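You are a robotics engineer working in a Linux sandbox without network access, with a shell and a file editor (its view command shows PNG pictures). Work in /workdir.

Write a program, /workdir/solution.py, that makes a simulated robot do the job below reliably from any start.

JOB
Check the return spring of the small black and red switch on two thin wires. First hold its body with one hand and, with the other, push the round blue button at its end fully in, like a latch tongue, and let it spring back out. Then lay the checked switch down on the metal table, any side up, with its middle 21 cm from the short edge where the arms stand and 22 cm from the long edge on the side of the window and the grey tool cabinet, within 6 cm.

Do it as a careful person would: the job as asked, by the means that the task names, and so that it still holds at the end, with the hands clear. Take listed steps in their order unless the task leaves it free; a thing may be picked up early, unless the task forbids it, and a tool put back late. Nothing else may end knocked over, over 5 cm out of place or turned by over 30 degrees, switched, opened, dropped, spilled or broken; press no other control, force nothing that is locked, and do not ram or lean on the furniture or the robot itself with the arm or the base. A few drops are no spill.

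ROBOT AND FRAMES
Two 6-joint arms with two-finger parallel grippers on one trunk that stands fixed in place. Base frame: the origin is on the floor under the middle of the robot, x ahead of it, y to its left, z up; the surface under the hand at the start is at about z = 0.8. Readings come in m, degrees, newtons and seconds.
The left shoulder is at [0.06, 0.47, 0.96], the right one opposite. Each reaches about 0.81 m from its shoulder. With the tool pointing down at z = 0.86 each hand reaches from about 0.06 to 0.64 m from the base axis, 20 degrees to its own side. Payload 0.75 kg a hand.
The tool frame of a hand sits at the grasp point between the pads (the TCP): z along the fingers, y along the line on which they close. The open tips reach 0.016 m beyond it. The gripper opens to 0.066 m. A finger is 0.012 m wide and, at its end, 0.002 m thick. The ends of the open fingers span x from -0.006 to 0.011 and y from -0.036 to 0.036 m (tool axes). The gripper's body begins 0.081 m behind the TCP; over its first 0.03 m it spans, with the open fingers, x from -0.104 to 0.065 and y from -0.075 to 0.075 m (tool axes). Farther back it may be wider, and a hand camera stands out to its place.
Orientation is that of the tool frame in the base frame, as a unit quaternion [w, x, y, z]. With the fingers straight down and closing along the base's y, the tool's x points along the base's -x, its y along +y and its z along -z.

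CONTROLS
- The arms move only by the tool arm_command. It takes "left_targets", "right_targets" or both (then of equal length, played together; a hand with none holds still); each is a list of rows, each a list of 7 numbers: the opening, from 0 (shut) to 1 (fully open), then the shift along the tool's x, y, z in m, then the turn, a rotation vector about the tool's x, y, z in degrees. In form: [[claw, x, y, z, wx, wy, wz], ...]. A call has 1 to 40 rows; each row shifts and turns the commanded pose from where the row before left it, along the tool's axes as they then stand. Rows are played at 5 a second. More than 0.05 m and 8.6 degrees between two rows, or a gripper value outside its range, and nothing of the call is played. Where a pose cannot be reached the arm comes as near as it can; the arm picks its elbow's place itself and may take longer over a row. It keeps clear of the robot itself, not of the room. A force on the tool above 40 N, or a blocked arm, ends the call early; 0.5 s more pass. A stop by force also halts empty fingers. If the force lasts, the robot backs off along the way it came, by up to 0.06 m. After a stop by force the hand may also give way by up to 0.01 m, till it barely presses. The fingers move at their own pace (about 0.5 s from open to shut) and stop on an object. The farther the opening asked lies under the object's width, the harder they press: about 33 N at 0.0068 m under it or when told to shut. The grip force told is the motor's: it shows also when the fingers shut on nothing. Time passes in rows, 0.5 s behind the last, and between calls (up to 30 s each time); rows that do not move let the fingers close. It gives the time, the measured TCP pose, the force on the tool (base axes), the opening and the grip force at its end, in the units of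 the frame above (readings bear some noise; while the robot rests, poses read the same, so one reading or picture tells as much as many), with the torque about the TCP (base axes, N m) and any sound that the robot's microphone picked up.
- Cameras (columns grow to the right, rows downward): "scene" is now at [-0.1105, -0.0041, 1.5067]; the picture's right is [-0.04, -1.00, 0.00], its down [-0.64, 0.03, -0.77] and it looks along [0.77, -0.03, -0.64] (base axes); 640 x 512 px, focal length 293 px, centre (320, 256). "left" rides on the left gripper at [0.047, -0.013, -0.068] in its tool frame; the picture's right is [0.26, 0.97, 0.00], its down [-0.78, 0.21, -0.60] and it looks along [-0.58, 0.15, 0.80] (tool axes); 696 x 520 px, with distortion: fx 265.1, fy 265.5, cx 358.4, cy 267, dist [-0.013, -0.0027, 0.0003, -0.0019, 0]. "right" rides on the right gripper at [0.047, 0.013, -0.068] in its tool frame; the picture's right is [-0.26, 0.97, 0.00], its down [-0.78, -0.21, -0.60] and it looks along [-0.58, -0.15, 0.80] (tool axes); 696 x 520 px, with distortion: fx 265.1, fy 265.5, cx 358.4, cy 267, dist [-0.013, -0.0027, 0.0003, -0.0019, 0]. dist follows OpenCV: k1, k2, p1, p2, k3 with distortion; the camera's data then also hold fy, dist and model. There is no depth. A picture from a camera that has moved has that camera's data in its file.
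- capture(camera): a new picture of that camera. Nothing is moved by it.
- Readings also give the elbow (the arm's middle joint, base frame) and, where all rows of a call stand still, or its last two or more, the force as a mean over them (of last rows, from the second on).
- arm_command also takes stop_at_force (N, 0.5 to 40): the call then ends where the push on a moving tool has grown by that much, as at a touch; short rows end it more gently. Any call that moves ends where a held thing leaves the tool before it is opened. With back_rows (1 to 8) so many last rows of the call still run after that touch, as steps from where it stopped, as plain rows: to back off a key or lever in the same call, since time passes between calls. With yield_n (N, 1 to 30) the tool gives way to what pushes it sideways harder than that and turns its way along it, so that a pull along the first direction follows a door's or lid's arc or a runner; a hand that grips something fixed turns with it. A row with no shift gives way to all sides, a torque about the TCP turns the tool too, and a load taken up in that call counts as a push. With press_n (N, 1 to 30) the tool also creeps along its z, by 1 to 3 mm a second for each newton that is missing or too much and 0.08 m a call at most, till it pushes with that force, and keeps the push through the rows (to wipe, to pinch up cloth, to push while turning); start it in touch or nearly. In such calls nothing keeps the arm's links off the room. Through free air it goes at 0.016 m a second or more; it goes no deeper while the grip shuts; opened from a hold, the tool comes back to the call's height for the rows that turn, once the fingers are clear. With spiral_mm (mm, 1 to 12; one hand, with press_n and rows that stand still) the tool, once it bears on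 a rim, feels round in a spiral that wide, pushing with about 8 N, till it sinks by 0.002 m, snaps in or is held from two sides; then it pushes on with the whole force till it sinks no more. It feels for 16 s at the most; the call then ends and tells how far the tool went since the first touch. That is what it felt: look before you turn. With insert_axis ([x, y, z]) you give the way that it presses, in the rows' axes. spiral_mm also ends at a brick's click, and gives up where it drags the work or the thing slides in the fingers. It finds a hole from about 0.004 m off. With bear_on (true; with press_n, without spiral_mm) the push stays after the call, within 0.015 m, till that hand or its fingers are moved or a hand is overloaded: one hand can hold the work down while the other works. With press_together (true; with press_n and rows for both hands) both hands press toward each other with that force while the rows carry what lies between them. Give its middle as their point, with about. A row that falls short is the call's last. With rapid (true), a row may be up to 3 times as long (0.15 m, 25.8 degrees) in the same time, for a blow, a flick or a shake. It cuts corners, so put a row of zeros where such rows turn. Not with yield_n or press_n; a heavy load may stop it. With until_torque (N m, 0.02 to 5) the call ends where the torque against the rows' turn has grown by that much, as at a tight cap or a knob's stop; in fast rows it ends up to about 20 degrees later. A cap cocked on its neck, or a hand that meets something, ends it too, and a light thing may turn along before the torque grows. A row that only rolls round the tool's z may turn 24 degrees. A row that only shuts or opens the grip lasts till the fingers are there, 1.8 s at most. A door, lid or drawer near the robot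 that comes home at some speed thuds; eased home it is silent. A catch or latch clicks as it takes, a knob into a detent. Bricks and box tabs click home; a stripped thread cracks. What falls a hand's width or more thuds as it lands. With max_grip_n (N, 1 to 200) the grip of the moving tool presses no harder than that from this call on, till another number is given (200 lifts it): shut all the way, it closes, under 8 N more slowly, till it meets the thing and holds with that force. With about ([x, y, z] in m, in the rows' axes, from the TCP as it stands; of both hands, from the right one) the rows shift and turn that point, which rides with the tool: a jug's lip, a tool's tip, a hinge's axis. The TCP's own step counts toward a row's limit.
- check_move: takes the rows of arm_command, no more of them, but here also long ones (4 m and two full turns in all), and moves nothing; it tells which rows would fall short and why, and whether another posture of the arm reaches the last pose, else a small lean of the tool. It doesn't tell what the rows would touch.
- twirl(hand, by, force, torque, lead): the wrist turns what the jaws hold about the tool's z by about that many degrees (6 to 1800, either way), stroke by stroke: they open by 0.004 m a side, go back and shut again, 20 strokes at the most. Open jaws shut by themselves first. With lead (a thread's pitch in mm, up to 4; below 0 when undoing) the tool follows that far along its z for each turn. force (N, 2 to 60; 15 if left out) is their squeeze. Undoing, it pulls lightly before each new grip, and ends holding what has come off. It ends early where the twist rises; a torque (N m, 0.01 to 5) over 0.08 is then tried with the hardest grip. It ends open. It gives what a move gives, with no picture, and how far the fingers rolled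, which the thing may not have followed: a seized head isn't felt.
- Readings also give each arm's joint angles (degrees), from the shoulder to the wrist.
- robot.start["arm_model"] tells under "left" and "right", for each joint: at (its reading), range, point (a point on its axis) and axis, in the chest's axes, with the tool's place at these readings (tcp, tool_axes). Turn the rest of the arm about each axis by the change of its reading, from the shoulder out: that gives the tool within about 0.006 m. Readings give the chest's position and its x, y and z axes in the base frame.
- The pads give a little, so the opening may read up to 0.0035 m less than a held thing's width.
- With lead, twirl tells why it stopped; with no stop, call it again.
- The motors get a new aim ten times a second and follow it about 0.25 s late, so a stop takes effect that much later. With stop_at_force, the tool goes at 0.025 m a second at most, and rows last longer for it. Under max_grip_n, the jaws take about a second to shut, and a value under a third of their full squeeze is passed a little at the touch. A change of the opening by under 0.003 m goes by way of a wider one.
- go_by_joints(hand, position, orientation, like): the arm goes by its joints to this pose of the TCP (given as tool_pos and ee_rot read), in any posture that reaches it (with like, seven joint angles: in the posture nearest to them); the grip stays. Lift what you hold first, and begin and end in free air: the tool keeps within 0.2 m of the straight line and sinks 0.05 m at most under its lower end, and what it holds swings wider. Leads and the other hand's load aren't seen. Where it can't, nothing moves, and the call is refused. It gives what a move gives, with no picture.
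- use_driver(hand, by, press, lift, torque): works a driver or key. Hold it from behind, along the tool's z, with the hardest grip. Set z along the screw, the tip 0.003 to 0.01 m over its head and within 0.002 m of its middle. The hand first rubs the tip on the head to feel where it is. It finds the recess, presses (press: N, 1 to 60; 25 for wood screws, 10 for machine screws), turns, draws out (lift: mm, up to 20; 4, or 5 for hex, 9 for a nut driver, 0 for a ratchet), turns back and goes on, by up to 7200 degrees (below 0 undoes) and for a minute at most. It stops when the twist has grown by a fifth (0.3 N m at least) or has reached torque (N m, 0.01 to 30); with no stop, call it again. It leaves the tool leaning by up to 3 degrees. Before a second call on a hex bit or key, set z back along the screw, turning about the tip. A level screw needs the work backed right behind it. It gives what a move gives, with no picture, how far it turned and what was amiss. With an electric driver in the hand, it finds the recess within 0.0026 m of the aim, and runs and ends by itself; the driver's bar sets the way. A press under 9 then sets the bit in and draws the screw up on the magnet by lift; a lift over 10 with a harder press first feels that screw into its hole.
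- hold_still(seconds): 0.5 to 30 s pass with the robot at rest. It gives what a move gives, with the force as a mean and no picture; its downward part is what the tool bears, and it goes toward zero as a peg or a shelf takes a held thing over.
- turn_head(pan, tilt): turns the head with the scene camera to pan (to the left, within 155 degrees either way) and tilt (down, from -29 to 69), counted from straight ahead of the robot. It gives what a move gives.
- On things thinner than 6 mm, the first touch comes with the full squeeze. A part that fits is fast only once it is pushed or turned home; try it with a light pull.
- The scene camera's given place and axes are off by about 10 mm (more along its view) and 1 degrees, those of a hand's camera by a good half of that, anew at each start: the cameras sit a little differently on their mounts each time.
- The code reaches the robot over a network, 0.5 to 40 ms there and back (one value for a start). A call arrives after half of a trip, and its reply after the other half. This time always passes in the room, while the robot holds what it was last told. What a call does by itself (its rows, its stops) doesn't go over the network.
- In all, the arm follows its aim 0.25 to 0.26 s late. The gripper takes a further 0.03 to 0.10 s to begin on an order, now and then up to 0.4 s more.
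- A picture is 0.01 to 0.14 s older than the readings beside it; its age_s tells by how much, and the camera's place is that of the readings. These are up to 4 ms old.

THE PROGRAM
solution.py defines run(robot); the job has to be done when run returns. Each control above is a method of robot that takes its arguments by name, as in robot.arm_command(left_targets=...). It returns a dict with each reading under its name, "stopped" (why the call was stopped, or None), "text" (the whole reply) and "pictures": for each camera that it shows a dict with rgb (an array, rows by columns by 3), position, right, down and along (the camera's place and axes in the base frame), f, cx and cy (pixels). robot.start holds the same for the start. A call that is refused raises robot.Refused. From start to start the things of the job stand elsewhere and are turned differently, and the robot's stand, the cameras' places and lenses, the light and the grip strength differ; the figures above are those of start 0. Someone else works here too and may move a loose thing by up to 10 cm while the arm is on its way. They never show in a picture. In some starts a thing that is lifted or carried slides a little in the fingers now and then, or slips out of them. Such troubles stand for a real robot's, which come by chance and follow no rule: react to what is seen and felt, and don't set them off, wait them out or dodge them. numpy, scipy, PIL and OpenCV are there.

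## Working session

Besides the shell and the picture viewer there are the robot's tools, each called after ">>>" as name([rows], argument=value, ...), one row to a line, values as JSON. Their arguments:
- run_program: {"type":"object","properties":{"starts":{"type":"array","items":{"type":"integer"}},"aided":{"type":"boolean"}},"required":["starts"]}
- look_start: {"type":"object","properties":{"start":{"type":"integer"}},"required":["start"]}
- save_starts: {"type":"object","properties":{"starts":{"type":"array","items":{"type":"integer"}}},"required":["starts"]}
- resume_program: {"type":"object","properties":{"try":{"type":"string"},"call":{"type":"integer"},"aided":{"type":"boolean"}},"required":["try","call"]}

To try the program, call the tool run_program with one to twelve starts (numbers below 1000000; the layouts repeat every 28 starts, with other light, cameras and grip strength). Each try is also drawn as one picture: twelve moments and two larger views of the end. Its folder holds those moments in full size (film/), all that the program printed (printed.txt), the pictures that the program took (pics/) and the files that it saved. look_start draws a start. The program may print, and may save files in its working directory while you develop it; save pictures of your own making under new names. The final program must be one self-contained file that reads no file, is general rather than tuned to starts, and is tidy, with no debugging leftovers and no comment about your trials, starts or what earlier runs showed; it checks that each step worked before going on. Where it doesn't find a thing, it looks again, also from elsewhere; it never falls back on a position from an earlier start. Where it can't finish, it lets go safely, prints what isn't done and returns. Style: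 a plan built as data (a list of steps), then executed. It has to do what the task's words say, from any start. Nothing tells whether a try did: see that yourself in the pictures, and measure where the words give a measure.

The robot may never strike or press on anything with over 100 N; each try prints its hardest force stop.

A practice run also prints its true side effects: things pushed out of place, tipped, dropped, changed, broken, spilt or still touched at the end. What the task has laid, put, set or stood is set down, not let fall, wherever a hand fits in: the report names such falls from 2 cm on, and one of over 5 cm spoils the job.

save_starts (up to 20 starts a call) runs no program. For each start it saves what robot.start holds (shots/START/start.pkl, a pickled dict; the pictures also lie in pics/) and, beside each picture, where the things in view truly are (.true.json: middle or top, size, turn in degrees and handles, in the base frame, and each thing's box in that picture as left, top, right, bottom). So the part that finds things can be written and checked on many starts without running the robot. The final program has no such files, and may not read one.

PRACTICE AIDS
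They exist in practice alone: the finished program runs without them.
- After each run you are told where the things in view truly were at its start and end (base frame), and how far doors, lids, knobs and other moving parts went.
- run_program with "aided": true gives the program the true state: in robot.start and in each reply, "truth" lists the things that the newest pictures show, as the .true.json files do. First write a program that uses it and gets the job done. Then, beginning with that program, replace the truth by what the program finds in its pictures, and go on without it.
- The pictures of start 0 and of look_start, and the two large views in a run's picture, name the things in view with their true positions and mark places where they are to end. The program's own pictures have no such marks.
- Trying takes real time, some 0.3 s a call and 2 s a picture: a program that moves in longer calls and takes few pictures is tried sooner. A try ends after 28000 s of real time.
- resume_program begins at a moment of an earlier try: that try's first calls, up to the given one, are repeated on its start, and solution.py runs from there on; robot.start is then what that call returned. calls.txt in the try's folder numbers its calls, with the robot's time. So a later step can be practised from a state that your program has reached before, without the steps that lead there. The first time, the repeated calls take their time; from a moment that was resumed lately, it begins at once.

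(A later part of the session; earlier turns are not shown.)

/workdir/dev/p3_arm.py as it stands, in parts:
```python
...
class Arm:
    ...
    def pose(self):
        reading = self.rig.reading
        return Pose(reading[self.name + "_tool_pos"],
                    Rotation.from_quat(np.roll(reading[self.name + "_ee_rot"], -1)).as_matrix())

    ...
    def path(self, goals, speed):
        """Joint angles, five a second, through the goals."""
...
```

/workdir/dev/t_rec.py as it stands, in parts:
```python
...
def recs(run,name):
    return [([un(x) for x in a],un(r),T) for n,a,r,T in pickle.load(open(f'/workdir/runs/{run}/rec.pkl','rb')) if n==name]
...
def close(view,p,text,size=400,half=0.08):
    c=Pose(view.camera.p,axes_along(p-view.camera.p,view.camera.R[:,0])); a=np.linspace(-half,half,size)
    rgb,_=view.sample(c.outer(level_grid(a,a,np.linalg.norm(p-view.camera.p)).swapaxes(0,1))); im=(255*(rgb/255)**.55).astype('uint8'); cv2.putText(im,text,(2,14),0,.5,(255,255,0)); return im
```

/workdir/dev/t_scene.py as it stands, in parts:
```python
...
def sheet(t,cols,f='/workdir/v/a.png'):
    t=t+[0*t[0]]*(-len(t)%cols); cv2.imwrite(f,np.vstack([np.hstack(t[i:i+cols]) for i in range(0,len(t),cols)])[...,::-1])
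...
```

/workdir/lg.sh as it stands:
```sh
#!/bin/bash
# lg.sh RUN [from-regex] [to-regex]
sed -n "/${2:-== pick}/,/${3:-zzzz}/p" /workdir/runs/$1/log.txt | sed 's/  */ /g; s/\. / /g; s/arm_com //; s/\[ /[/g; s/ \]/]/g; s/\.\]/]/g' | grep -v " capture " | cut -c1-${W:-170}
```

```bash
cd /workdir && ./lg.sh 008_start3 "^ 29 " "^ 66 " | grep -v "find_\|depth" | cut -c1-165 | head -70; ./lg.sh 008_start3 "^12[5-9] " "confirm" | cut -c1-120|tail -14; ./lg.sh 008_start14 "== set_down" | cut -c1-120
```

```text
 29 37.5 left n3 [566.6 27.9 821.8] F[-17 12 2] o36.0 T[570, 22, 817] 97 1
== set_down
== carry
 30 46.0 left n40 [502.7 94 859.6] F[21 -11 -8] o34.3 T[506, 101, 849] -63 20
 31 50.9 left n22 [462.6 114 860.1] F[16 -15 -5] o34.7 T[476, 121, 854] -146 66
 err [6.6 4.8 3.2] 0.9 lead [-1 -2.6 0.2 -0 -0.2 0.3]
 32 52.8 left n7 [465.6 110.7 845.7] F[0 5 25] o34.7 T[479, 119, 842] -149 69
 err [9.6 1.5 27.8] 2.5 lead [-0.8 1.9 0.8 -1.4 -1.7 -0.6]
 33 53.9 left n3 [466.4 108.2 844.8] F[-0 2 26] o35.0 T[480, 116, 841] -152 69
 34 55.0 left n2 [454.8 107.9 814.4] F[3 -3 7] o65.5 T[497, 146, 837] -153 59
 35 57.2 left n8 [435.8 98.9 961.4] F[-1 0 -8] o65.8 T[523, 159, 828] -157 63
 err [-2.2 -1.1 1.4] 0.6 lead [0.2 -2.5 -0.6 0.2 0.1 0.2]
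== pick
 36 59.1 go_by_j left n0 [303.5 498.1 1045.2] F[11 -0 4] o65.8 T[534, 172, 820] -158 92
 # check_errand left flip1 lean -0 roll 5 skew -0 cost 0.1/0.7 d 0.573 j7 -50>-77>-35 check [503.7 93.2 852] yaw -110 pitch 42 roll 0 rest [495.2 223.3 817] yaw -170
 38 62.2 go_by_j left n0 [553.1 169.4 951] F[-25 15 -8] o65.8 T[532, 175, 819] -145 91
 39 63.5 left n4 [549.9 166.2 869.5] F[16 -9 2] o65.8 T[532, 177, 820] -145 96
 err [-4.5 0.5 -12.4] 1.3 lead [-0.1 -1 -1.2 0 0.4 0.2]
 41 65.3 left n4 [533.6 178.5 884.6] F[23 -13 -1] o65.8 T[532, 177, 820] -145 96 B-0.0
 err [1.5 -1.2 2.7] 0.3 lead [-0.2 -2.7 -0.1 0.2 -0.1 -0.1]
 43 67.8 left n7 [535.9 175.9 833] F[4 -0 5] o65.8 T[532, 177, 820] -145 96 B-0.0
 err [2 -1.5 6] 0.6 lead [-0 -0.6 0.4 -0.2 -0.4 0.2]
 45 69.2 left n2 [534.1 177.3 827.5] F[3 -2 4] o65.8 T[532, 177, 820] -145 96 B-0.0
 err [0.1 -0.1 0.5] 0.3 lead [0.2 -0.5 0 -0.1 -0.1 0.1]
 46 70.5 left n3 [534.1 177.2 827.1] F[-6 3 3] o33.3 T[532, 176, 820] -145 96 B-0.0
 47 71.6 right n1 [299.9 -498.4 1045.5] F[4 -0 2] o0.0 T[532, 176, 819] -145 96 B0.0008
== carry
 48 74.5 left n12 [515.6 114.8 852.3] F[8 2 3] o33.3 T[514, 109, 849] -109 90 B-0.0
 err [8.5 12.1 -4.3] 1.7 lead [-0.9 -0.8 0.4 -1.8 -0.1 0.4]
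 49 76.4 go_by_j right n0 [440.3 52.1 948.5] F[-13 -15 1] o0.0 T[511, 107, 848] -108 90 B-0.0
 50 77.5 right n3 [446.5 70 936.7] F[-14 -17 2] o0.0 T[511, 106, 847] -108 90 B-0.0
 err [-0.8 -1.1 5.2] 0.4 lead [0.3 -0.3 -1 -0.2 -0.5 0.3]
 52 78.8 right n3 [453.7 61.8 924.8] F[-18 -18 0] o0.0 T[510, 106, 847] -108 90 B-0.0
 err [-0.8 0.2 0.9] 0.2 lead [-0.2 -0.2 -1 0.3 0.2 -0.2]
== aim
 54 80.8 right n7 [499.9 42.4 894.3] F[-20 -16 1] o0.0 T[509, 105, 847] -108 90 B-0.0
 err [-0.3 -0.2 -0.4] 0.1 lead [-0.2 -0.3 -1 0.2 0.1 0.1]
 56 82.0 right n3 [504.1 54.8 891.2] F[-21 -20 0] o0.0 T[510, 106, 846] -108 90 B-0.0
 err [-0.9 0.6 -0.7] 0.1 lead [0.1 -0.3 -1.1 0.1 0.3 0.2]
== push_home
 58 83.4 right n4 [507.2 61.5 884.8] F[-22 -22 3] o0.0 | [512.6 113.2 848.9] F[1 4 1] o32.9 T[511, 108, 846] -108 90 B-0.0
 err [0.6 -0.3 0.6] 0.3 lead [0.3 -0.4 -0.7 0.1 -0.2 0.3]
 59 84.5 right n3 [509.2 64.1 883.9] F[-24 -26 4] o0.0 | [514.5 116.3 848.2] F[1 6 -0] o32.9 T[513, 110, 845] -108 90 B-0.0
 60 85.6 right n3 [511.2 67.2 882.1] F[-26 -27 4] o0.0 | [516.4 119.6 847.1] F[1 8 1] o32.9 T[515, 114, 844] -107 89 B0.0
 61 86.8 right n3 [512.9 70.3 879.8] F[-23 -25 6] o0.0 | [517.6 122 845.7] F[3 10 1] o32.9 T[516, 116, 842] -107 89 B0.0016
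 62 87.9 right n3 [514 74.2 878.6] F[8 8 1] o0.0 | [520.1 126.5 843.6] F[6 -1 -1] o32.9 STOP row 3 (right hand): 40 N heard: click, click, click T[518, 121, 840] -10
 63 90.6 right n11 [458.2 62.6 949] F[21 19 -3] o0.0 | [518.9 124.5 843.7] F[4 -1 0] o32.9 T[517, 119, 841] -106 89 B-0.0
 err [1.5 0.6 17.5] 2.0 lead [0.2 -1.4 -0.1 -0.2 -0.1 1.1]
 66 92.3 right n5 [462.3 75.7 938.3] F[-19 -20 -1] o0.0 | [519 124.4 843.8] F[2 -2 -1] o32.9 T[517, 118, 841] -106 89 B-0.0
 # find_switch 1.57 [522.5 246.7 814.8] yaw -160 pitch -3 roll 91 (0.6s)
146 179.4 left n3 [527.4 248.1 828.8] F[4 -2 7] o32.9 T[524, 248, 819] -160 90 B-0.0
== set_down
== carry
147 182.3 left n12 [499.7 220.1 862.7] F[20 -10 -2] o32.9 T[497, 224, 852] 151 90 B-0.0
 err [0.1 -0.7 -1.1] 0.5 lead [-0.2 -2.8 -0 0.1 -0.1 0]
148 184.0 left n6 [499.5 219.6 828.6] F[6 -4 13] o32.9 T[496, 223, 819] 151 90 B-0.0
 err [-0.1 -1.2 3.8] 0.2 lead [-0.1 -0.1 0.3 0.2 -0.7 -0.4]
149 185.6 left n2 [499.9 219.4 829] F[7 -5 2] o66.1 T[489, 211, 819] 156 90 B-0.0
150 187.9 left n9 [500.9 218.8 963.8] F[0 1 -8] o66.1 T[489, 211, 819] 156 90 B-0.0
 err [1.1 -0.7 3.8] 0.5 lead [-0.1 -2.6 -0.6 0.1 0.1 -0.2]
151 189.6 go_by_j left n0 [303.4 497.7 1045.7] F[11 0 4] o66.1 T[489, 211, 819] 156 90 B-0.0
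 # find_switch 1.41 [503.4 204.2 817] yaw 155 pitch 0 roll 90 (0.4s)
PRINT Done: the button went fully in and sprang back, and the switch lies at its place.
== set_down
== carry
 56 69.2 left n14 [484.5 163.5 868.9] F[-4 -4 -7] o35.3 T[490, 163, 854] -160 47 B-0.0
 err [3 -17 6.2] 3.5 lead [0.6 -0.5 0.5 1.4 1.8 -0.6]
== let_go
 57 70.1 right n2 [301.8 -498.7 1043.7] F[10 -0 2] o66.1 T[490, 163, 854] -160 47 B-0.0
== carry
 58 71.8 left n6 [484.3 159.9 851.5] F[-12 6 -2] o35.3 T[490, 160, 837] -163 47 B-0.0
 err [-0.5 -3 3.8] 1.1 lead [0.5 0.1 -0.3 0.5 1.5 -0.6]
 59 73.4 left n5 [494.9 161.7 842.9] F[12 -3 19] o35.0 T[500, 161, 831] -160 31 B-0.0
 err [10.1 -1.2 19.2] 3.1 lead [-0.4 1.8 0.7 -0.3 0.4 -0.1]
 60 74.5 left n3 [495.4 159.7 833.3] F[14 -7 14] o34.7 T[501, 160, 822] -159 12 B-0.0
 61 75.6 left n3 [496.3 159.1 831.9] F[18 -9 18] o34.7 T[502, 159, 820] -160 9 B-0.0
 62 76.8 left n3 [497 158.4 831.2] F[17 -9 22] o34.3 T[503, 158, 820] -160 8 B-0.0
 63 77.9 left n2 [491.2 161.4 819.5] F[5 -1 16] o65.5 T[513, 159, 819] -159 0 B-0.0
 64 80.2 left n9 [492.4 167.3 951.6] F[-26 15 -8] o66.1 T[513, 159, 819] -159 0 B-0.0
 err [-2.8 4.1 -8.4] 2.0 lead [0.1 -0.4 -1.2 0 0.6 -0.1]
 65 81.1 left n2 [492.5 167.3 951.8] F[-23 14 -6] o66.1 T[513, 159, 819] -159 0 B-0.0
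 66 83.4 go_by_j left n0 [302.3 496.4 1045.5] F[12 0 6] o66.1 T[513, 159, 819] -159 0 B-0.0
 # find_switch 1.46 [512 163.9 817] yaw -160 pitch 0 roll 0 (0.3s)
PRINT Done: the button went fully in and sprang back, and the switch lies at its place.
```

```bash
cd /workdir && python3 - <<'E'
import sys; sys.path.insert(0,'/workdir/dev')
from t_rec import *
t=[]
R=[r for r in recs('008_start3','find_switch') if r[0][0].rgb.shape[1]==696]
for r in (R[3],R[6]): t.append(close(r[0][0],r[1].pose.p,f'3:{r[0][0].n}',360,.09))
r=recs('008_start3','find_button')[0]; t.append(close(r[0][0],r[1].p,f'3:{r[0][0].n}',360,.07))
R=[r for r in recs('008_start14','find_switch') if r[0][0].rgb.shape[1]==696]
r=R[0]; t.append(close(r[0][0],r[1].pose.p,f'14:{r[0][0].n}',360,.09))
R=recs('008_start14','find_button')
for r in (R[0],[r for r in R if r[1] is None][0]): t.append(close(r[0][0],r[0][1].p,f'14:{r[0][0].n}',360,.07))
sheet(t,3)
E
```

```text
(no output)
```

View /workdir/v/a.png

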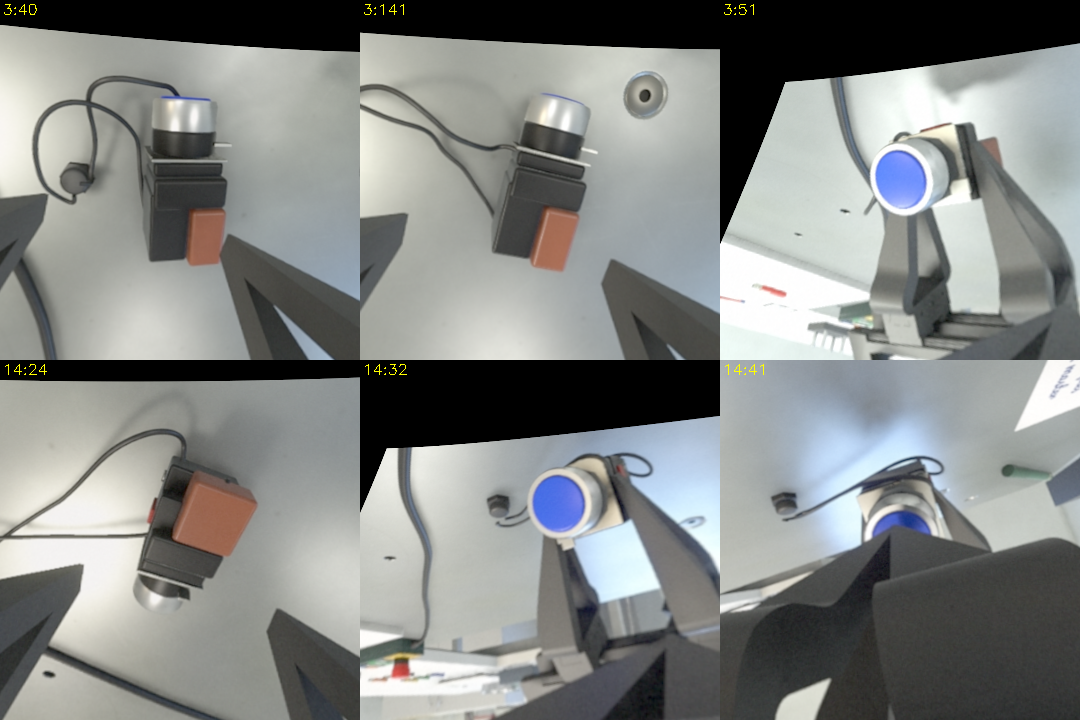

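```bash
cd /workdir && wc -l dev/p*.py dev/hooks.py && cat dev/p1_geom.py dev/p3_arm.py
```

```text
  107 dev/p1_geom.py
  434 dev/p2_vision.py
  211 dev/p3_arm.py
  192 dev/p4_plan.py
  324 dev/p5_job.py
   76 dev/hooks.py
 1344 total
"""Check the return spring of the wired push-button switch, then lay the switch at its place.

Lengths are in metres and angles in degrees, in the base frame unless said otherwise.
The steps of the job are listed in PLAN at the end of the file.
"""
from collections import deque, namedtuple
from contextlib import suppress
from functools import partial
from itertools import product

import cv2
import numpy as np
from scipy import fft, ndimage, optimize, stats
from scipy.spatial.transform import Rotation

# The job: distances from the table's near short edge and from its left (window side) long edge.
PLACE = (0.21, 0.22)
PLACE_TOLERANCE = 0.06

# The table: its height, where the wires come out of it, and how far they let the switch go.
TABLE_Z = 0.80
WIRE_OUTLET = (0.295, 0.31)
WIRE_REACH = 0.14

# The switch, in its own frame: x runs along the button's axis, from the body toward the button.
AXIS_Z = TABLE_Z + 0.017
WIRE_END = np.array([-0.036, 0.0, 0.0])
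BODY = np.array([-0.001, 0.0, 0.0])
COLLAR = np.array([0.031, 0.0, 0.0])
BUTTON_FACE = np.array([0.0395, 0.0, 0.0])
BUTTON_RADIUS = 0.0115
BUTTON_TRAVEL = 0.004

# The hand, in its tool frame.
FINGERTIP = np.array([0.004, 0.0, 0.016])
PINCH = np.array([0.0035, 0.0, 0.010])
HAND_CORNERS = np.array([[0.055, 0.025, -0.060], [0.055, -0.025, -0.060],
                         [0.067, 0.025, -0.078], [0.067, -0.025, -0.078],
                         [0.025, 0.075, -0.081], [0.025, -0.075, -0.081],
                         [-0.025, 0.075, -0.081], [-0.025, -0.075, -0.081],
                         [-0.104, 0.022, -0.095], [-0.104, -0.022, -0.095]])

X, Y, Z = np.eye(3)
FINGERS_DOWN = np.diag([-1.0, 1.0, -1.0])


# ---------------------------------------------------------------- geometry

def unit(vector):
    return np.asarray(vector, float) / np.linalg.norm(vector)


def turn(axis, degrees):
    return cv2.Rodrigues(np.asarray(axis, float) * np.radians(degrees))[0]


def nearest_angle(angle, near):
    """The angle, give or take whole turns, that is nearest to another."""
    return near + (angle - near + 180) % 360 - 180


def axes_along(z, x_hint):
    """Right-handed axes with the given z, and x as near to the hint as can be."""
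    z = unit(z)
    y = unit(np.cross(z, x_hint))
    return np.column_stack([np.cross(y, z), y, z])


class Pose:
    """A place p and axes R (as columns)."""

    def __init__(self, p, R):
        self.p, self.R = np.asarray(p, float), np.asarray(R, float)

    def __matmul__(self, other):
        return Pose(self.outer(other.p), self.R @ other.R)

    def inverse(self):
        return Pose(-self.p @ self.R, self.R.T)

    def outer(self, points):
        return np.asarray(points) @ self.R.T + self.p

    def inner(self, points):
        return (np.asarray(points) - self.p) @ self.R

    def shifted(self, by):
        return Pose(self.p + by, self.R)

    def distance(self, other):
        return float(np.linalg.norm(other.p - self.p))

    def turn_to(self, other):
        """Rotation vector, in this pose's axes, that leads to the other pose's axes."""
        return Rotation.from_matrix(self.R.T @ other.R).as_rotvec(degrees=True)

    def angle(self, other):
        return float(np.linalg.norm(self.turn_to(other)))

    def near(self, other, distance, angle):
        return self.distance(other) < distance and self.angle(other) < angle

    @property
    def yaw(self):
        return float(np.degrees(np.arctan2(self.R[1, 0], self.R[0, 0])))


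# ---------------------------------------------------------------- the arms

class Trouble(Exception):
    """A step did not work out; the job can be taken up again."""


class Snag(Trouble):
    """Something holds the carried switch back."""


class Arm:
    """One arm. Its joints are soft and have friction, so each is aimed a lead ahead of its goal."""

    SAG = np.array([0.0, -1.7, -0.5, 0.0, 0.0, 0.0])
    FRICTION = np.array([0.1, 1.2, 0.4, 0.15, 0.3, 0.1])
    LEAD_RANGE = np.array([0.3, 1.2, 1.2, 0.6, 0.8, 0.5])
    FULL_OPENING = 0.066

    def __init__(self, rig, name):
        self.rig, self.name = rig, name
        model = rig.reading["arm_model"][name]
        shoulder, elbow, wrist = np.array(model["point"])[[1, 3, 5]]
        self.shoulder = shoulder + rig.reading["chest position"]
        self.upper, self.fore, self.hand = np.linalg.norm([elbow - shoulder, wrist - elbow, model["tcp"] - wrist], axis=1)
        self.crank = np.degrees(np.arccos(unit(elbow - shoulder)[2])) * np.sign(
            np.cross(Z, elbow - shoulder) @ model["axis"][1]) - model["at"][1]
        self.limits = np.delete(model["range"], 2, axis=0)
        self.leads = {way: self.SAG + way * self.FRICTION for way in (-1, 1)}
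        self.aim = self.joints(self.pose) + self.SAG
        self.claw = 1.0
        self.mount = None

    @property
    def pose(self):
        reading = self.rig.reading
        return Pose(reading[self.name + "_tool_pos"],
                    Rotation.from_quat(np.roll(reading[self.name + "_ee_rot"], -1)).as_matrix())

    @property
    def opening(self):
        return self.rig.reading[self.name + "_opening"]

    @property
    def holding(self):
        return self.claw == 0 and self.opening > 0.015

    def wrist(self, pose):
        return pose.outer(-self.hand * Z) - self.shoulder

    def joints(self, pose):
        """Joint angles for a tool pose, with the elbow up and the wrist bent forward."""
        wrist = self.wrist(pose)
        span = min(np.linalg.norm(wrist), self.upper + self.fore - 1e-5)
        difference = self.upper ** 2 - self.fore ** 2
        at_shoulder = np.degrees(np.arccos((span ** 2 + difference) / (2 * self.upper * span)))
        at_wrist = np.degrees(np.arccos((span ** 2 - difference) / (2 * self.fore * span)))
        heading = np.degrees(np.arctan2(wrist[1], wrist[0]))
        slope = np.degrees(np.arctan2(np.hypot(*wrist[:2]), wrist[2]))
        R = (turn(Z, heading) @ turn(Y, slope + at_wrist)).T @ pose.R
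        roll, bend, spin = np.degrees([np.arctan2(R[1, 2], R[0, 2]), np.arccos(np.clip(R[2, 2], -1, 1)),
                                       np.arctan2(R[2, 1], -R[2, 0])])
        return np.array([heading, slope - at_shoulder - self.crank, at_shoulder + at_wrist + self.crank,
                         roll, bend, spin])

    def tool(self, joints):
        heading, shoulder, elbow, roll, bend, spin = joints
        upper = turn(Z, heading) @ turn(Y, shoulder + self.crank)
        fore = turn(Z, heading) @ turn(Y, shoulder + elbow)
        R = fore @ turn(Z, roll) @ turn(Y, bend) @ turn(Z, spin)
        return Pose(self.shoulder + self.upper * upper[:, 2] + self.fore * fore[:, 2] + self.hand * R[:, 2], R)

    def strain(self, pose):
        """0 for an easy pose, more near the arm's limits or the table, infinite beyond them."""
        spare_reach = self.upper + self.fore - np.linalg.norm(self.wrist(pose)) - 0.003
        spare_height = pose.outer(HAND_CORNERS)[:, 2].min() - TABLE_Z - 0.014
        if min(spare_reach, spare_height) < 0:
            return np.inf
        joints = self.joints(pose)
        spare = np.minimum(joints - self.limits[:, 0], self.limits[:, 1] - joints) - [3, 1, 3, 3, 3, 4]
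        shares = np.r_[spare_reach / 0.03, spare_height / 0.02, spare / [10, 5, 5, 10, 10, 20], (joints[4] - 15) / 15]
        return np.inf if shares.min() < 0 else float(np.sum(np.maximum(1 - shares, 0) ** 2))

    def play(self, aims, rests=0, **options):
        """Send joint aims as rows of tool steps, one row each unless the step is too long for one."""
        rows, last = [], self.tool(self.aim)
        for pose in map(self.tool, aims):
            count = int(max(last.distance(pose) / 0.048, last.angle(pose) / 8.4)) + 1
            twist = last.turn_to(pose) / count
            for done in range(count):
                shift = (pose.p - last.p) @ last.R @ turn(twist, done) / count
                rows.append([self.claw, *map(float, shift), *map(float, twist)])
            last = pose
        rows += [[self.claw, 0, 0, 0, 0, 0, 0]] * rests
        for first in range(0, len(rows), 40):
            reply = self.rig.call("arm_command", **{self.name + "_targets": rows[first:first + 40]}, **options)
            if reply["stopped"]:
                self.aim = self.joints(self.pose)
                return reply["stopped"]
        self.aim = aims[-1] if len(aims) else self.aim
        return None

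    def between(self, start, goal, count):
        """Poses up to the goal, along a straight line of the tool point, with the wrist turning evenly."""
        places = np.linspace(start.p, goal.p, count + 1)
        joints = np.linspace(self.joints(start), self.joints(goal), count + 1)
        return [Pose(p, self.tool(angles).R) for p, angles in zip(places[1:], joints[1:])]

    def path(self, goals, speed):
        """Joint angles, five a second, through the goals."""
        path, start = [], self.pose
        for goal in goals:
            widest_turn = np.abs(self.joints(goal) - self.joints(start)).max()
            count = int(max(start.distance(goal) / (0.2 * speed), widest_turn / 7)) + 1
            path += map(self.joints, self.between(start, goal, count))
            start = goal
        return path

    def lead(self, path):
        """The aims that draw the joints along a path, and the way that each joint turns last."""
        at, aim, ways, aims = self.joints(self.pose), self.aim, np.zeros(6), []
        for joints in path:
            moving = np.abs(joints - at) > 0.06
            ways = np.where(moving, np.sign(joints - at), ways)
            aim = np.where(moving, joints + np.where(ways > 0, self.leads[1], self.leads[-1]), aim)
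            at = np.where(moving, joints, at)
            aims.append(aim)
        return aims, ways

    def learn_leads(self, ways):
        for way, leads in self.leads.items():
            usual = self.SAG + way * self.FRICTION
            needed = np.clip(self.aim - self.joints(self.pose), usual - self.LEAD_RANGE, usual + self.LEAD_RANGE)
            leads += 0.8 * (needed - leads) * (ways == way)

    def move(self, *goals, speed=0.12, free=True):
        """Go through the goals. At long reach friction alone can stop the arm: go on while it makes headway."""
        held, path, stalls = self.holding, self.path(goals, speed), 0
        for _ in range(12):
            start, (aims, ways) = self.pose, self.lead(path)
            stopped = self.play(aims, rests=1)
            if held and not self.holding:
                raise Trouble("the switch slipped out of the fingers")
            if not stopped:
                self.learn_leads(ways * free)
                return
            stalls += self.pose.distance(start) < 0.008
            if stalls > (0 if held else 2):
                break
            passed = np.abs(path - self.joints(self.pose)).sum(1).argmin()
            path = self.path(map(self.tool, path[:passed:-3][::-1] or path[-1:]), speed / 2)
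        raise Snag("the switch is held back") if held else Trouble(f"the {self.name} arm is held back")

    def settle(self, goal, tolerance):
        """Correct the tool's place until it reads within the tolerance of the goal."""
        for _ in range(4):
            if self.pose.distance(goal) <= tolerance:
                break
            self.move(goal, speed=0.05)

    def press(self, shift):
        """Move the aim slowly on by a shift, so that the tool presses on whatever holds it back."""
        start = self.tool(self.aim)
        count = int(np.linalg.norm(shift) / 0.004) + 1
        return self.play([self.joints(pose) for pose in self.between(start, start.shifted(shift), count)], rests=1)

    def swing(self, goal):
        """Go by the joints through free air. This also tells exactly where the arm is aimed."""
        quaternion = np.roll(Rotation.from_matrix(goal.R).as_quat(), 1)
        mirror = -1 if self.name == "left" else 1
        like = np.insert(self.joints(goal) * [mirror, 1, 1, mirror, 1, mirror], 2, 0)
        try:
            reply = self.rig.call("go_by_joints", hand=self.name, position=goal.p.tolist(),
                                  orientation=quaternion.tolist(), like=like.tolist())
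            self.aim = self.joints(self.pose if reply["stopped"] else goal)
        except self.rig.robot.Refused:
            pass
        if self.pose.distance(goal) > 0.05:
            self.move(goal)

    def set_opening(self, opening, rests=1):
        self.claw = float(np.clip(opening / self.FULL_OPENING, 0, 1))
        self.play([], rests=rests)

    def look(self):
        view = View(self.rig.picture(self.name), self.mount)
        hide_fingers(view, self.pose, self.opening)
        return view


class Rig:
    """The robot with its newest readings."""

    def __init__(self, robot):
        self.robot, self.reading = robot, dict(robot.start)
        self.arms = [Arm(self, "left"), Arm(self, "right")]

    def call(self, control, **arguments):
        reply = getattr(self.robot, control)(**arguments)
        self.reading.update(reply)
        return reply

    def picture(self, camera):
        return self.call("capture", camera=camera)["pictures"][camera]

    def heard(self, sound):
        return sound in self.reading["text"]

    def other(self, arm):
        return self.arms[1 - self.arms.index(arm)]
```

```bash
cd /workdir && cat dev/p4_plan.py
```

```text
# ---------------------------------------------------------------- choosing grasps and poses

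# A grasp: its cost, the arm, and the tool's pose in the switch's frame before (grip) and after (hold) it shuts.
Grasp = namedtuple("Grasp", "cost arm grip hold")
# What to do with a grasp: where to hold the switch for the check (or None), where to lay it,
# and whether that is its final place.
Errand = namedtuple("Errand", "cost grasp check rest final")

CARRY_HEIGHT = 0.035
HOVER = 0.055
STAND_OFF = 0.04


def lying(point, yaw):
    return Pose([point[0], point[1], AXIS_Z], turn(Z, yaw))


def backed(tool, distance):
    return tool.shifted(-distance * tool.R[:, 2])


def hovering(tool, distance=HOVER):
    """The tool drawn off a grasp, halfway between straight up and straight back."""
    return tool.shifted(distance * unit(Z - tool.R[:, 2]))


def button_face(switch):
    """The button's face, with z pointing into the switch and x downward."""
    return Pose(switch.outer(BUTTON_FACE), axes_along(-switch.R[:, 0], -Z))


def pushing_tool(face, gap):
    """The tool with its shut fingertips a gap before the middle of the button."""
    return Pose(face.outer(-FINGERTIP - gap * Z), face.R)


def watching_tool(face, arm):
    """The tool a little above and beside the button, where its shut fingers hide none of it."""
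    return pushing_tool(face, STAND_OFF).shifted(face.R @ [-0.025, -0.05 * np.sign(arm.shoulder[1]), 0])


def grip_pose(spot, flip, lean, roll, skew):
    """The tool on a spot of the switch. It leans toward the wires; with flip its camera is on the button's side."""
    R = turn(Z, skew) @ turn(X, roll) @ turn(Y, -lean) @ turn(Z, 180 * flip) @ FINGERS_DOWN
    grip = Pose(spot - R @ PINCH, R)
    tips = grip.outer(FINGERTIP + list(product((-0.005, 0.005), (-0.035, 0.035), (0,))))
    return grip.shifted(Z * max(0, TABLE_Z + 0.005 - AXIS_Z - tips[:, 2].min()))


def squared(grip):
    """The tool's pose in the switch's frame once the pads have centred the switch and turned it square."""
    switch = grip.inverse()
    x, y = unit(switch.R[:, 0] * [1, 0, 1]), Y * np.sign(switch.R[1, 1])
    return Pose(switch.p * [1, 0, 1], np.column_stack([x, y, np.cross(x, y)])).inverse()


def room_to_push(hold):
    """The gap between the corners of the hand that holds and the hand that pushes."""
    pusher = pushing_tool(button_face(Pose(np.zeros(3), np.eye(3))), -BUTTON_TRAVEL)
    return np.linalg.norm(hold.outer(HAND_CORNERS) - pusher.outer(HAND_CORNERS)[:, None], axis=2).min()


def grip_choices(spot, leans, rolls, skews):
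    choices = []
    for flip, lean, roll, skew in product((0, 1), leans, rolls, skews):
        grip = grip_pose(spot, flip, lean, roll, skew)
        choices.append(Grasp((lean / 60) ** 2 + (roll / 15) ** 2 + (skew / 20) ** 2, None, grip, squared(grip)))
    return choices


FIRM_GRIPS = [choice for choice in grip_choices(BODY, range(-10, 41, 5), range(-10, 11, 5), [0])
              if room_to_push(choice.hold) > 0.055]
ANY_GRIPS = grip_choices(BODY, range(-52, 53, 4), range(-20, 21, 5), range(-30, 31, 10))
# By the collar, the fingers are ahead of any wire that lies along the body, and so don't pinch it.
COLLAR_GRIPS = grip_choices(COLLAR, range(-45, 46, 5), range(-20, 21, 5), [0])


def by_cost(things):
    return sorted(things, key=lambda thing: thing.cost)


def cheapest(poses, cost):
    costs = [cost(pose) for pose in poses]
    return min(costs), poses[int(np.argmin(costs))]


def grasps(arms, switch, choices):
    """The grasps of a lying switch that the arms can make, cheapest first."""
    found = []
    for arm, choice in product(arms, choices):
        tool = switch @ choice.grip
        cost = choice.cost + arm.strain(tool)
        if cost < np.inf:
            cost += 0.5 * (arm.strain(hovering(tool)) + arm.strain(tool.shifted(0.01 * Z)))
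        if cost < np.inf:
            found.append(choice._replace(cost=cost, arm=arm))
    return by_cost(found)


def wire_strain(table, switch):
    length = np.linalg.norm(switch.outer(WIRE_END) - table.spot(*WIRE_OUTLET))
    return np.inf if length > WIRE_REACH else (length / WIRE_REACH) ** 6


def winding(table, grasp, start, end):
    """Long turns twist the wires, and sweeping the button past their outlet winds them round it."""
    moved = grasp.arm.joints(end @ grasp.hold) - grasp.arm.joints(start @ grasp.grip)
    outlets = np.array([switch.inner(table.spot(*WIRE_OUTLET)) for switch in (start, end)])
    first, last = np.degrees(np.arctan2(outlets[:, 1], outlets[:, 0])) % 360
    turned = nearest_angle(end.yaw - start.yaw, moved[0] - moved[5])
    round_outlet = nearest_angle(last - first + turned, 0)
    return (moved[5] / 200) ** 2 + (0 if 0 < first + round_outlet - turned < 360 else 3)


def check_pose(table, grasp, pusher):
    """Where to hold the switch, low over the table, with its button raised toward the other hand."""
    toward = np.sign(pusher.shoulder[1])
    poses = [Pose(table.spot(along, across) + CARRY_HEIGHT * Z, turn(Z, toward * yaw) @ turn(Y, -pitch))
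             for along, across, yaw, pitch in product((0.19, 0.22), (0.23, 0.27, 0.31, 0.35),
                                                      (90, 110, 130), (22, 32, 42))]

    def cost(switch):
        face = button_face(switch)
        return (wire_strain(table, switch) + 2 * grasp.arm.strain(switch @ grasp.hold)
                + 3 * pusher.strain(pushing_tool(face, -0.025)) + pusher.strain(watching_tool(face, pusher))
                + 10 * max(0, 0.05 - grasp.hold.R[0, 2]) ** 2 + (switch.R[2, 0] - 0.53) ** 2)

    return cheapest(poses, cost)


def best_errand(errands):
    return next((errand for errand in by_cost(errands) if errand.cost < np.inf), None)


def holders(rig, table):
    """The arms that reach the switch's place."""
    return [arm for arm in rig.arms if np.linalg.norm(table.spot(*PLACE) - arm.shoulder) < arm.upper + arm.fore + 0.08]


def check_errand(rig, table, switch, grips):
    """A grasp from which the switch can be checked and then laid at its place, or None."""
    errands = []
    for grasp in grasps(holders(rig, table), switch, grips)[:30]:
        check_cost, check = check_pose(table, grasp, rig.other(grasp.arm))
        rest_cost, rest = cheapest([lying(table.spot(*PLACE), check.yaw + yaw) for yaw in range(-90, 91, 15)],
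                                   lambda pose: wire_strain(table, pose) + grasp.arm.strain(pose @ grasp.hold)
                                   + (pose.angle(check) / 150) ** 2)
        cost = grasp.cost + winding(table, grasp, switch, check) + check_cost + rest_cost
        errands.append(Errand(cost, grasp, check, rest, True))
    return best_errand(errands)


def move_errand(rig, table, switch, grips, rests, final):
    """A grasp that brings the switch to one of the rests (a cost for each pose), or None."""
    errands = []
    for grasp in grasps(rig.arms, switch, grips)[:100]:
        cost, rest = cheapest(list(rests), lambda pose: rests[pose] + grasp.arm.strain(pose @ grasp.hold)
                              + winding(table, grasp, switch, pose))
        errands.append(Errand(grasp.cost + cost, grasp, None, rest, final))
    return best_errand(errands)


def place_errand(rig, table, switch, grips):
    """Lay the switch at its place."""
    poses = [lying(table.spot(*PLACE), yaw) for yaw in range(0, 360, 15)]
    return move_errand(rig, table, switch, grips, {pose: wire_strain(table, pose) for pose in poses}, True)


def fetch_errand(rig, table, switch, grips):
    """Bring the switch nearer, with its wires trailing behind it, to where a hand can take it firmly."""
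    rests = {}
    for bearing, aside in product((170, 180, 190), range(-75, 76, 15)):
        pose = lying(table.spot(*WIRE_OUTLET) + 0.12 * turn(Z, bearing)[:, 0], bearing + aside)
        rests[pose] = (aside / 100) ** 2 + min(choice.cost + arm.strain(pose @ choice.grip)
                                               for arm, choice in product(holders(rig, table), FIRM_GRIPS))
    return move_errand(rig, table, switch, grips, rests, False)


def nearest_rest(table, arm, hold, checked):
    """Where to set the held switch down at once: off the outlet but no farther from it, and off its place till checked."""
    switch, outlet = arm.pose @ hold.inverse(), table.spot(*WIRE_OUTLET)
    shifts = sorted(np.linspace(-0.06, 0.06, 13), key=abs)

    def cost(pose):
        out = np.linalg.norm(pose.p - outlet)
        amiss = [0.06 - out, out - np.linalg.norm((switch.p - outlet)[:2]),
                 0 if checked else PLACE_TOLERANCE + 0.02 - np.linalg.norm(pose.p - table.spot(*PLACE))]
        return arm.strain(pose @ hold) + (pose.distance(switch) / 0.05) ** 2 + np.sum(np.maximum(amiss, 0) / 0.01)

    return cheapest([lying(switch.p + [x, y, 0], switch.yaw) for x, y in product(shifts, shifts)], cost)[1]
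```

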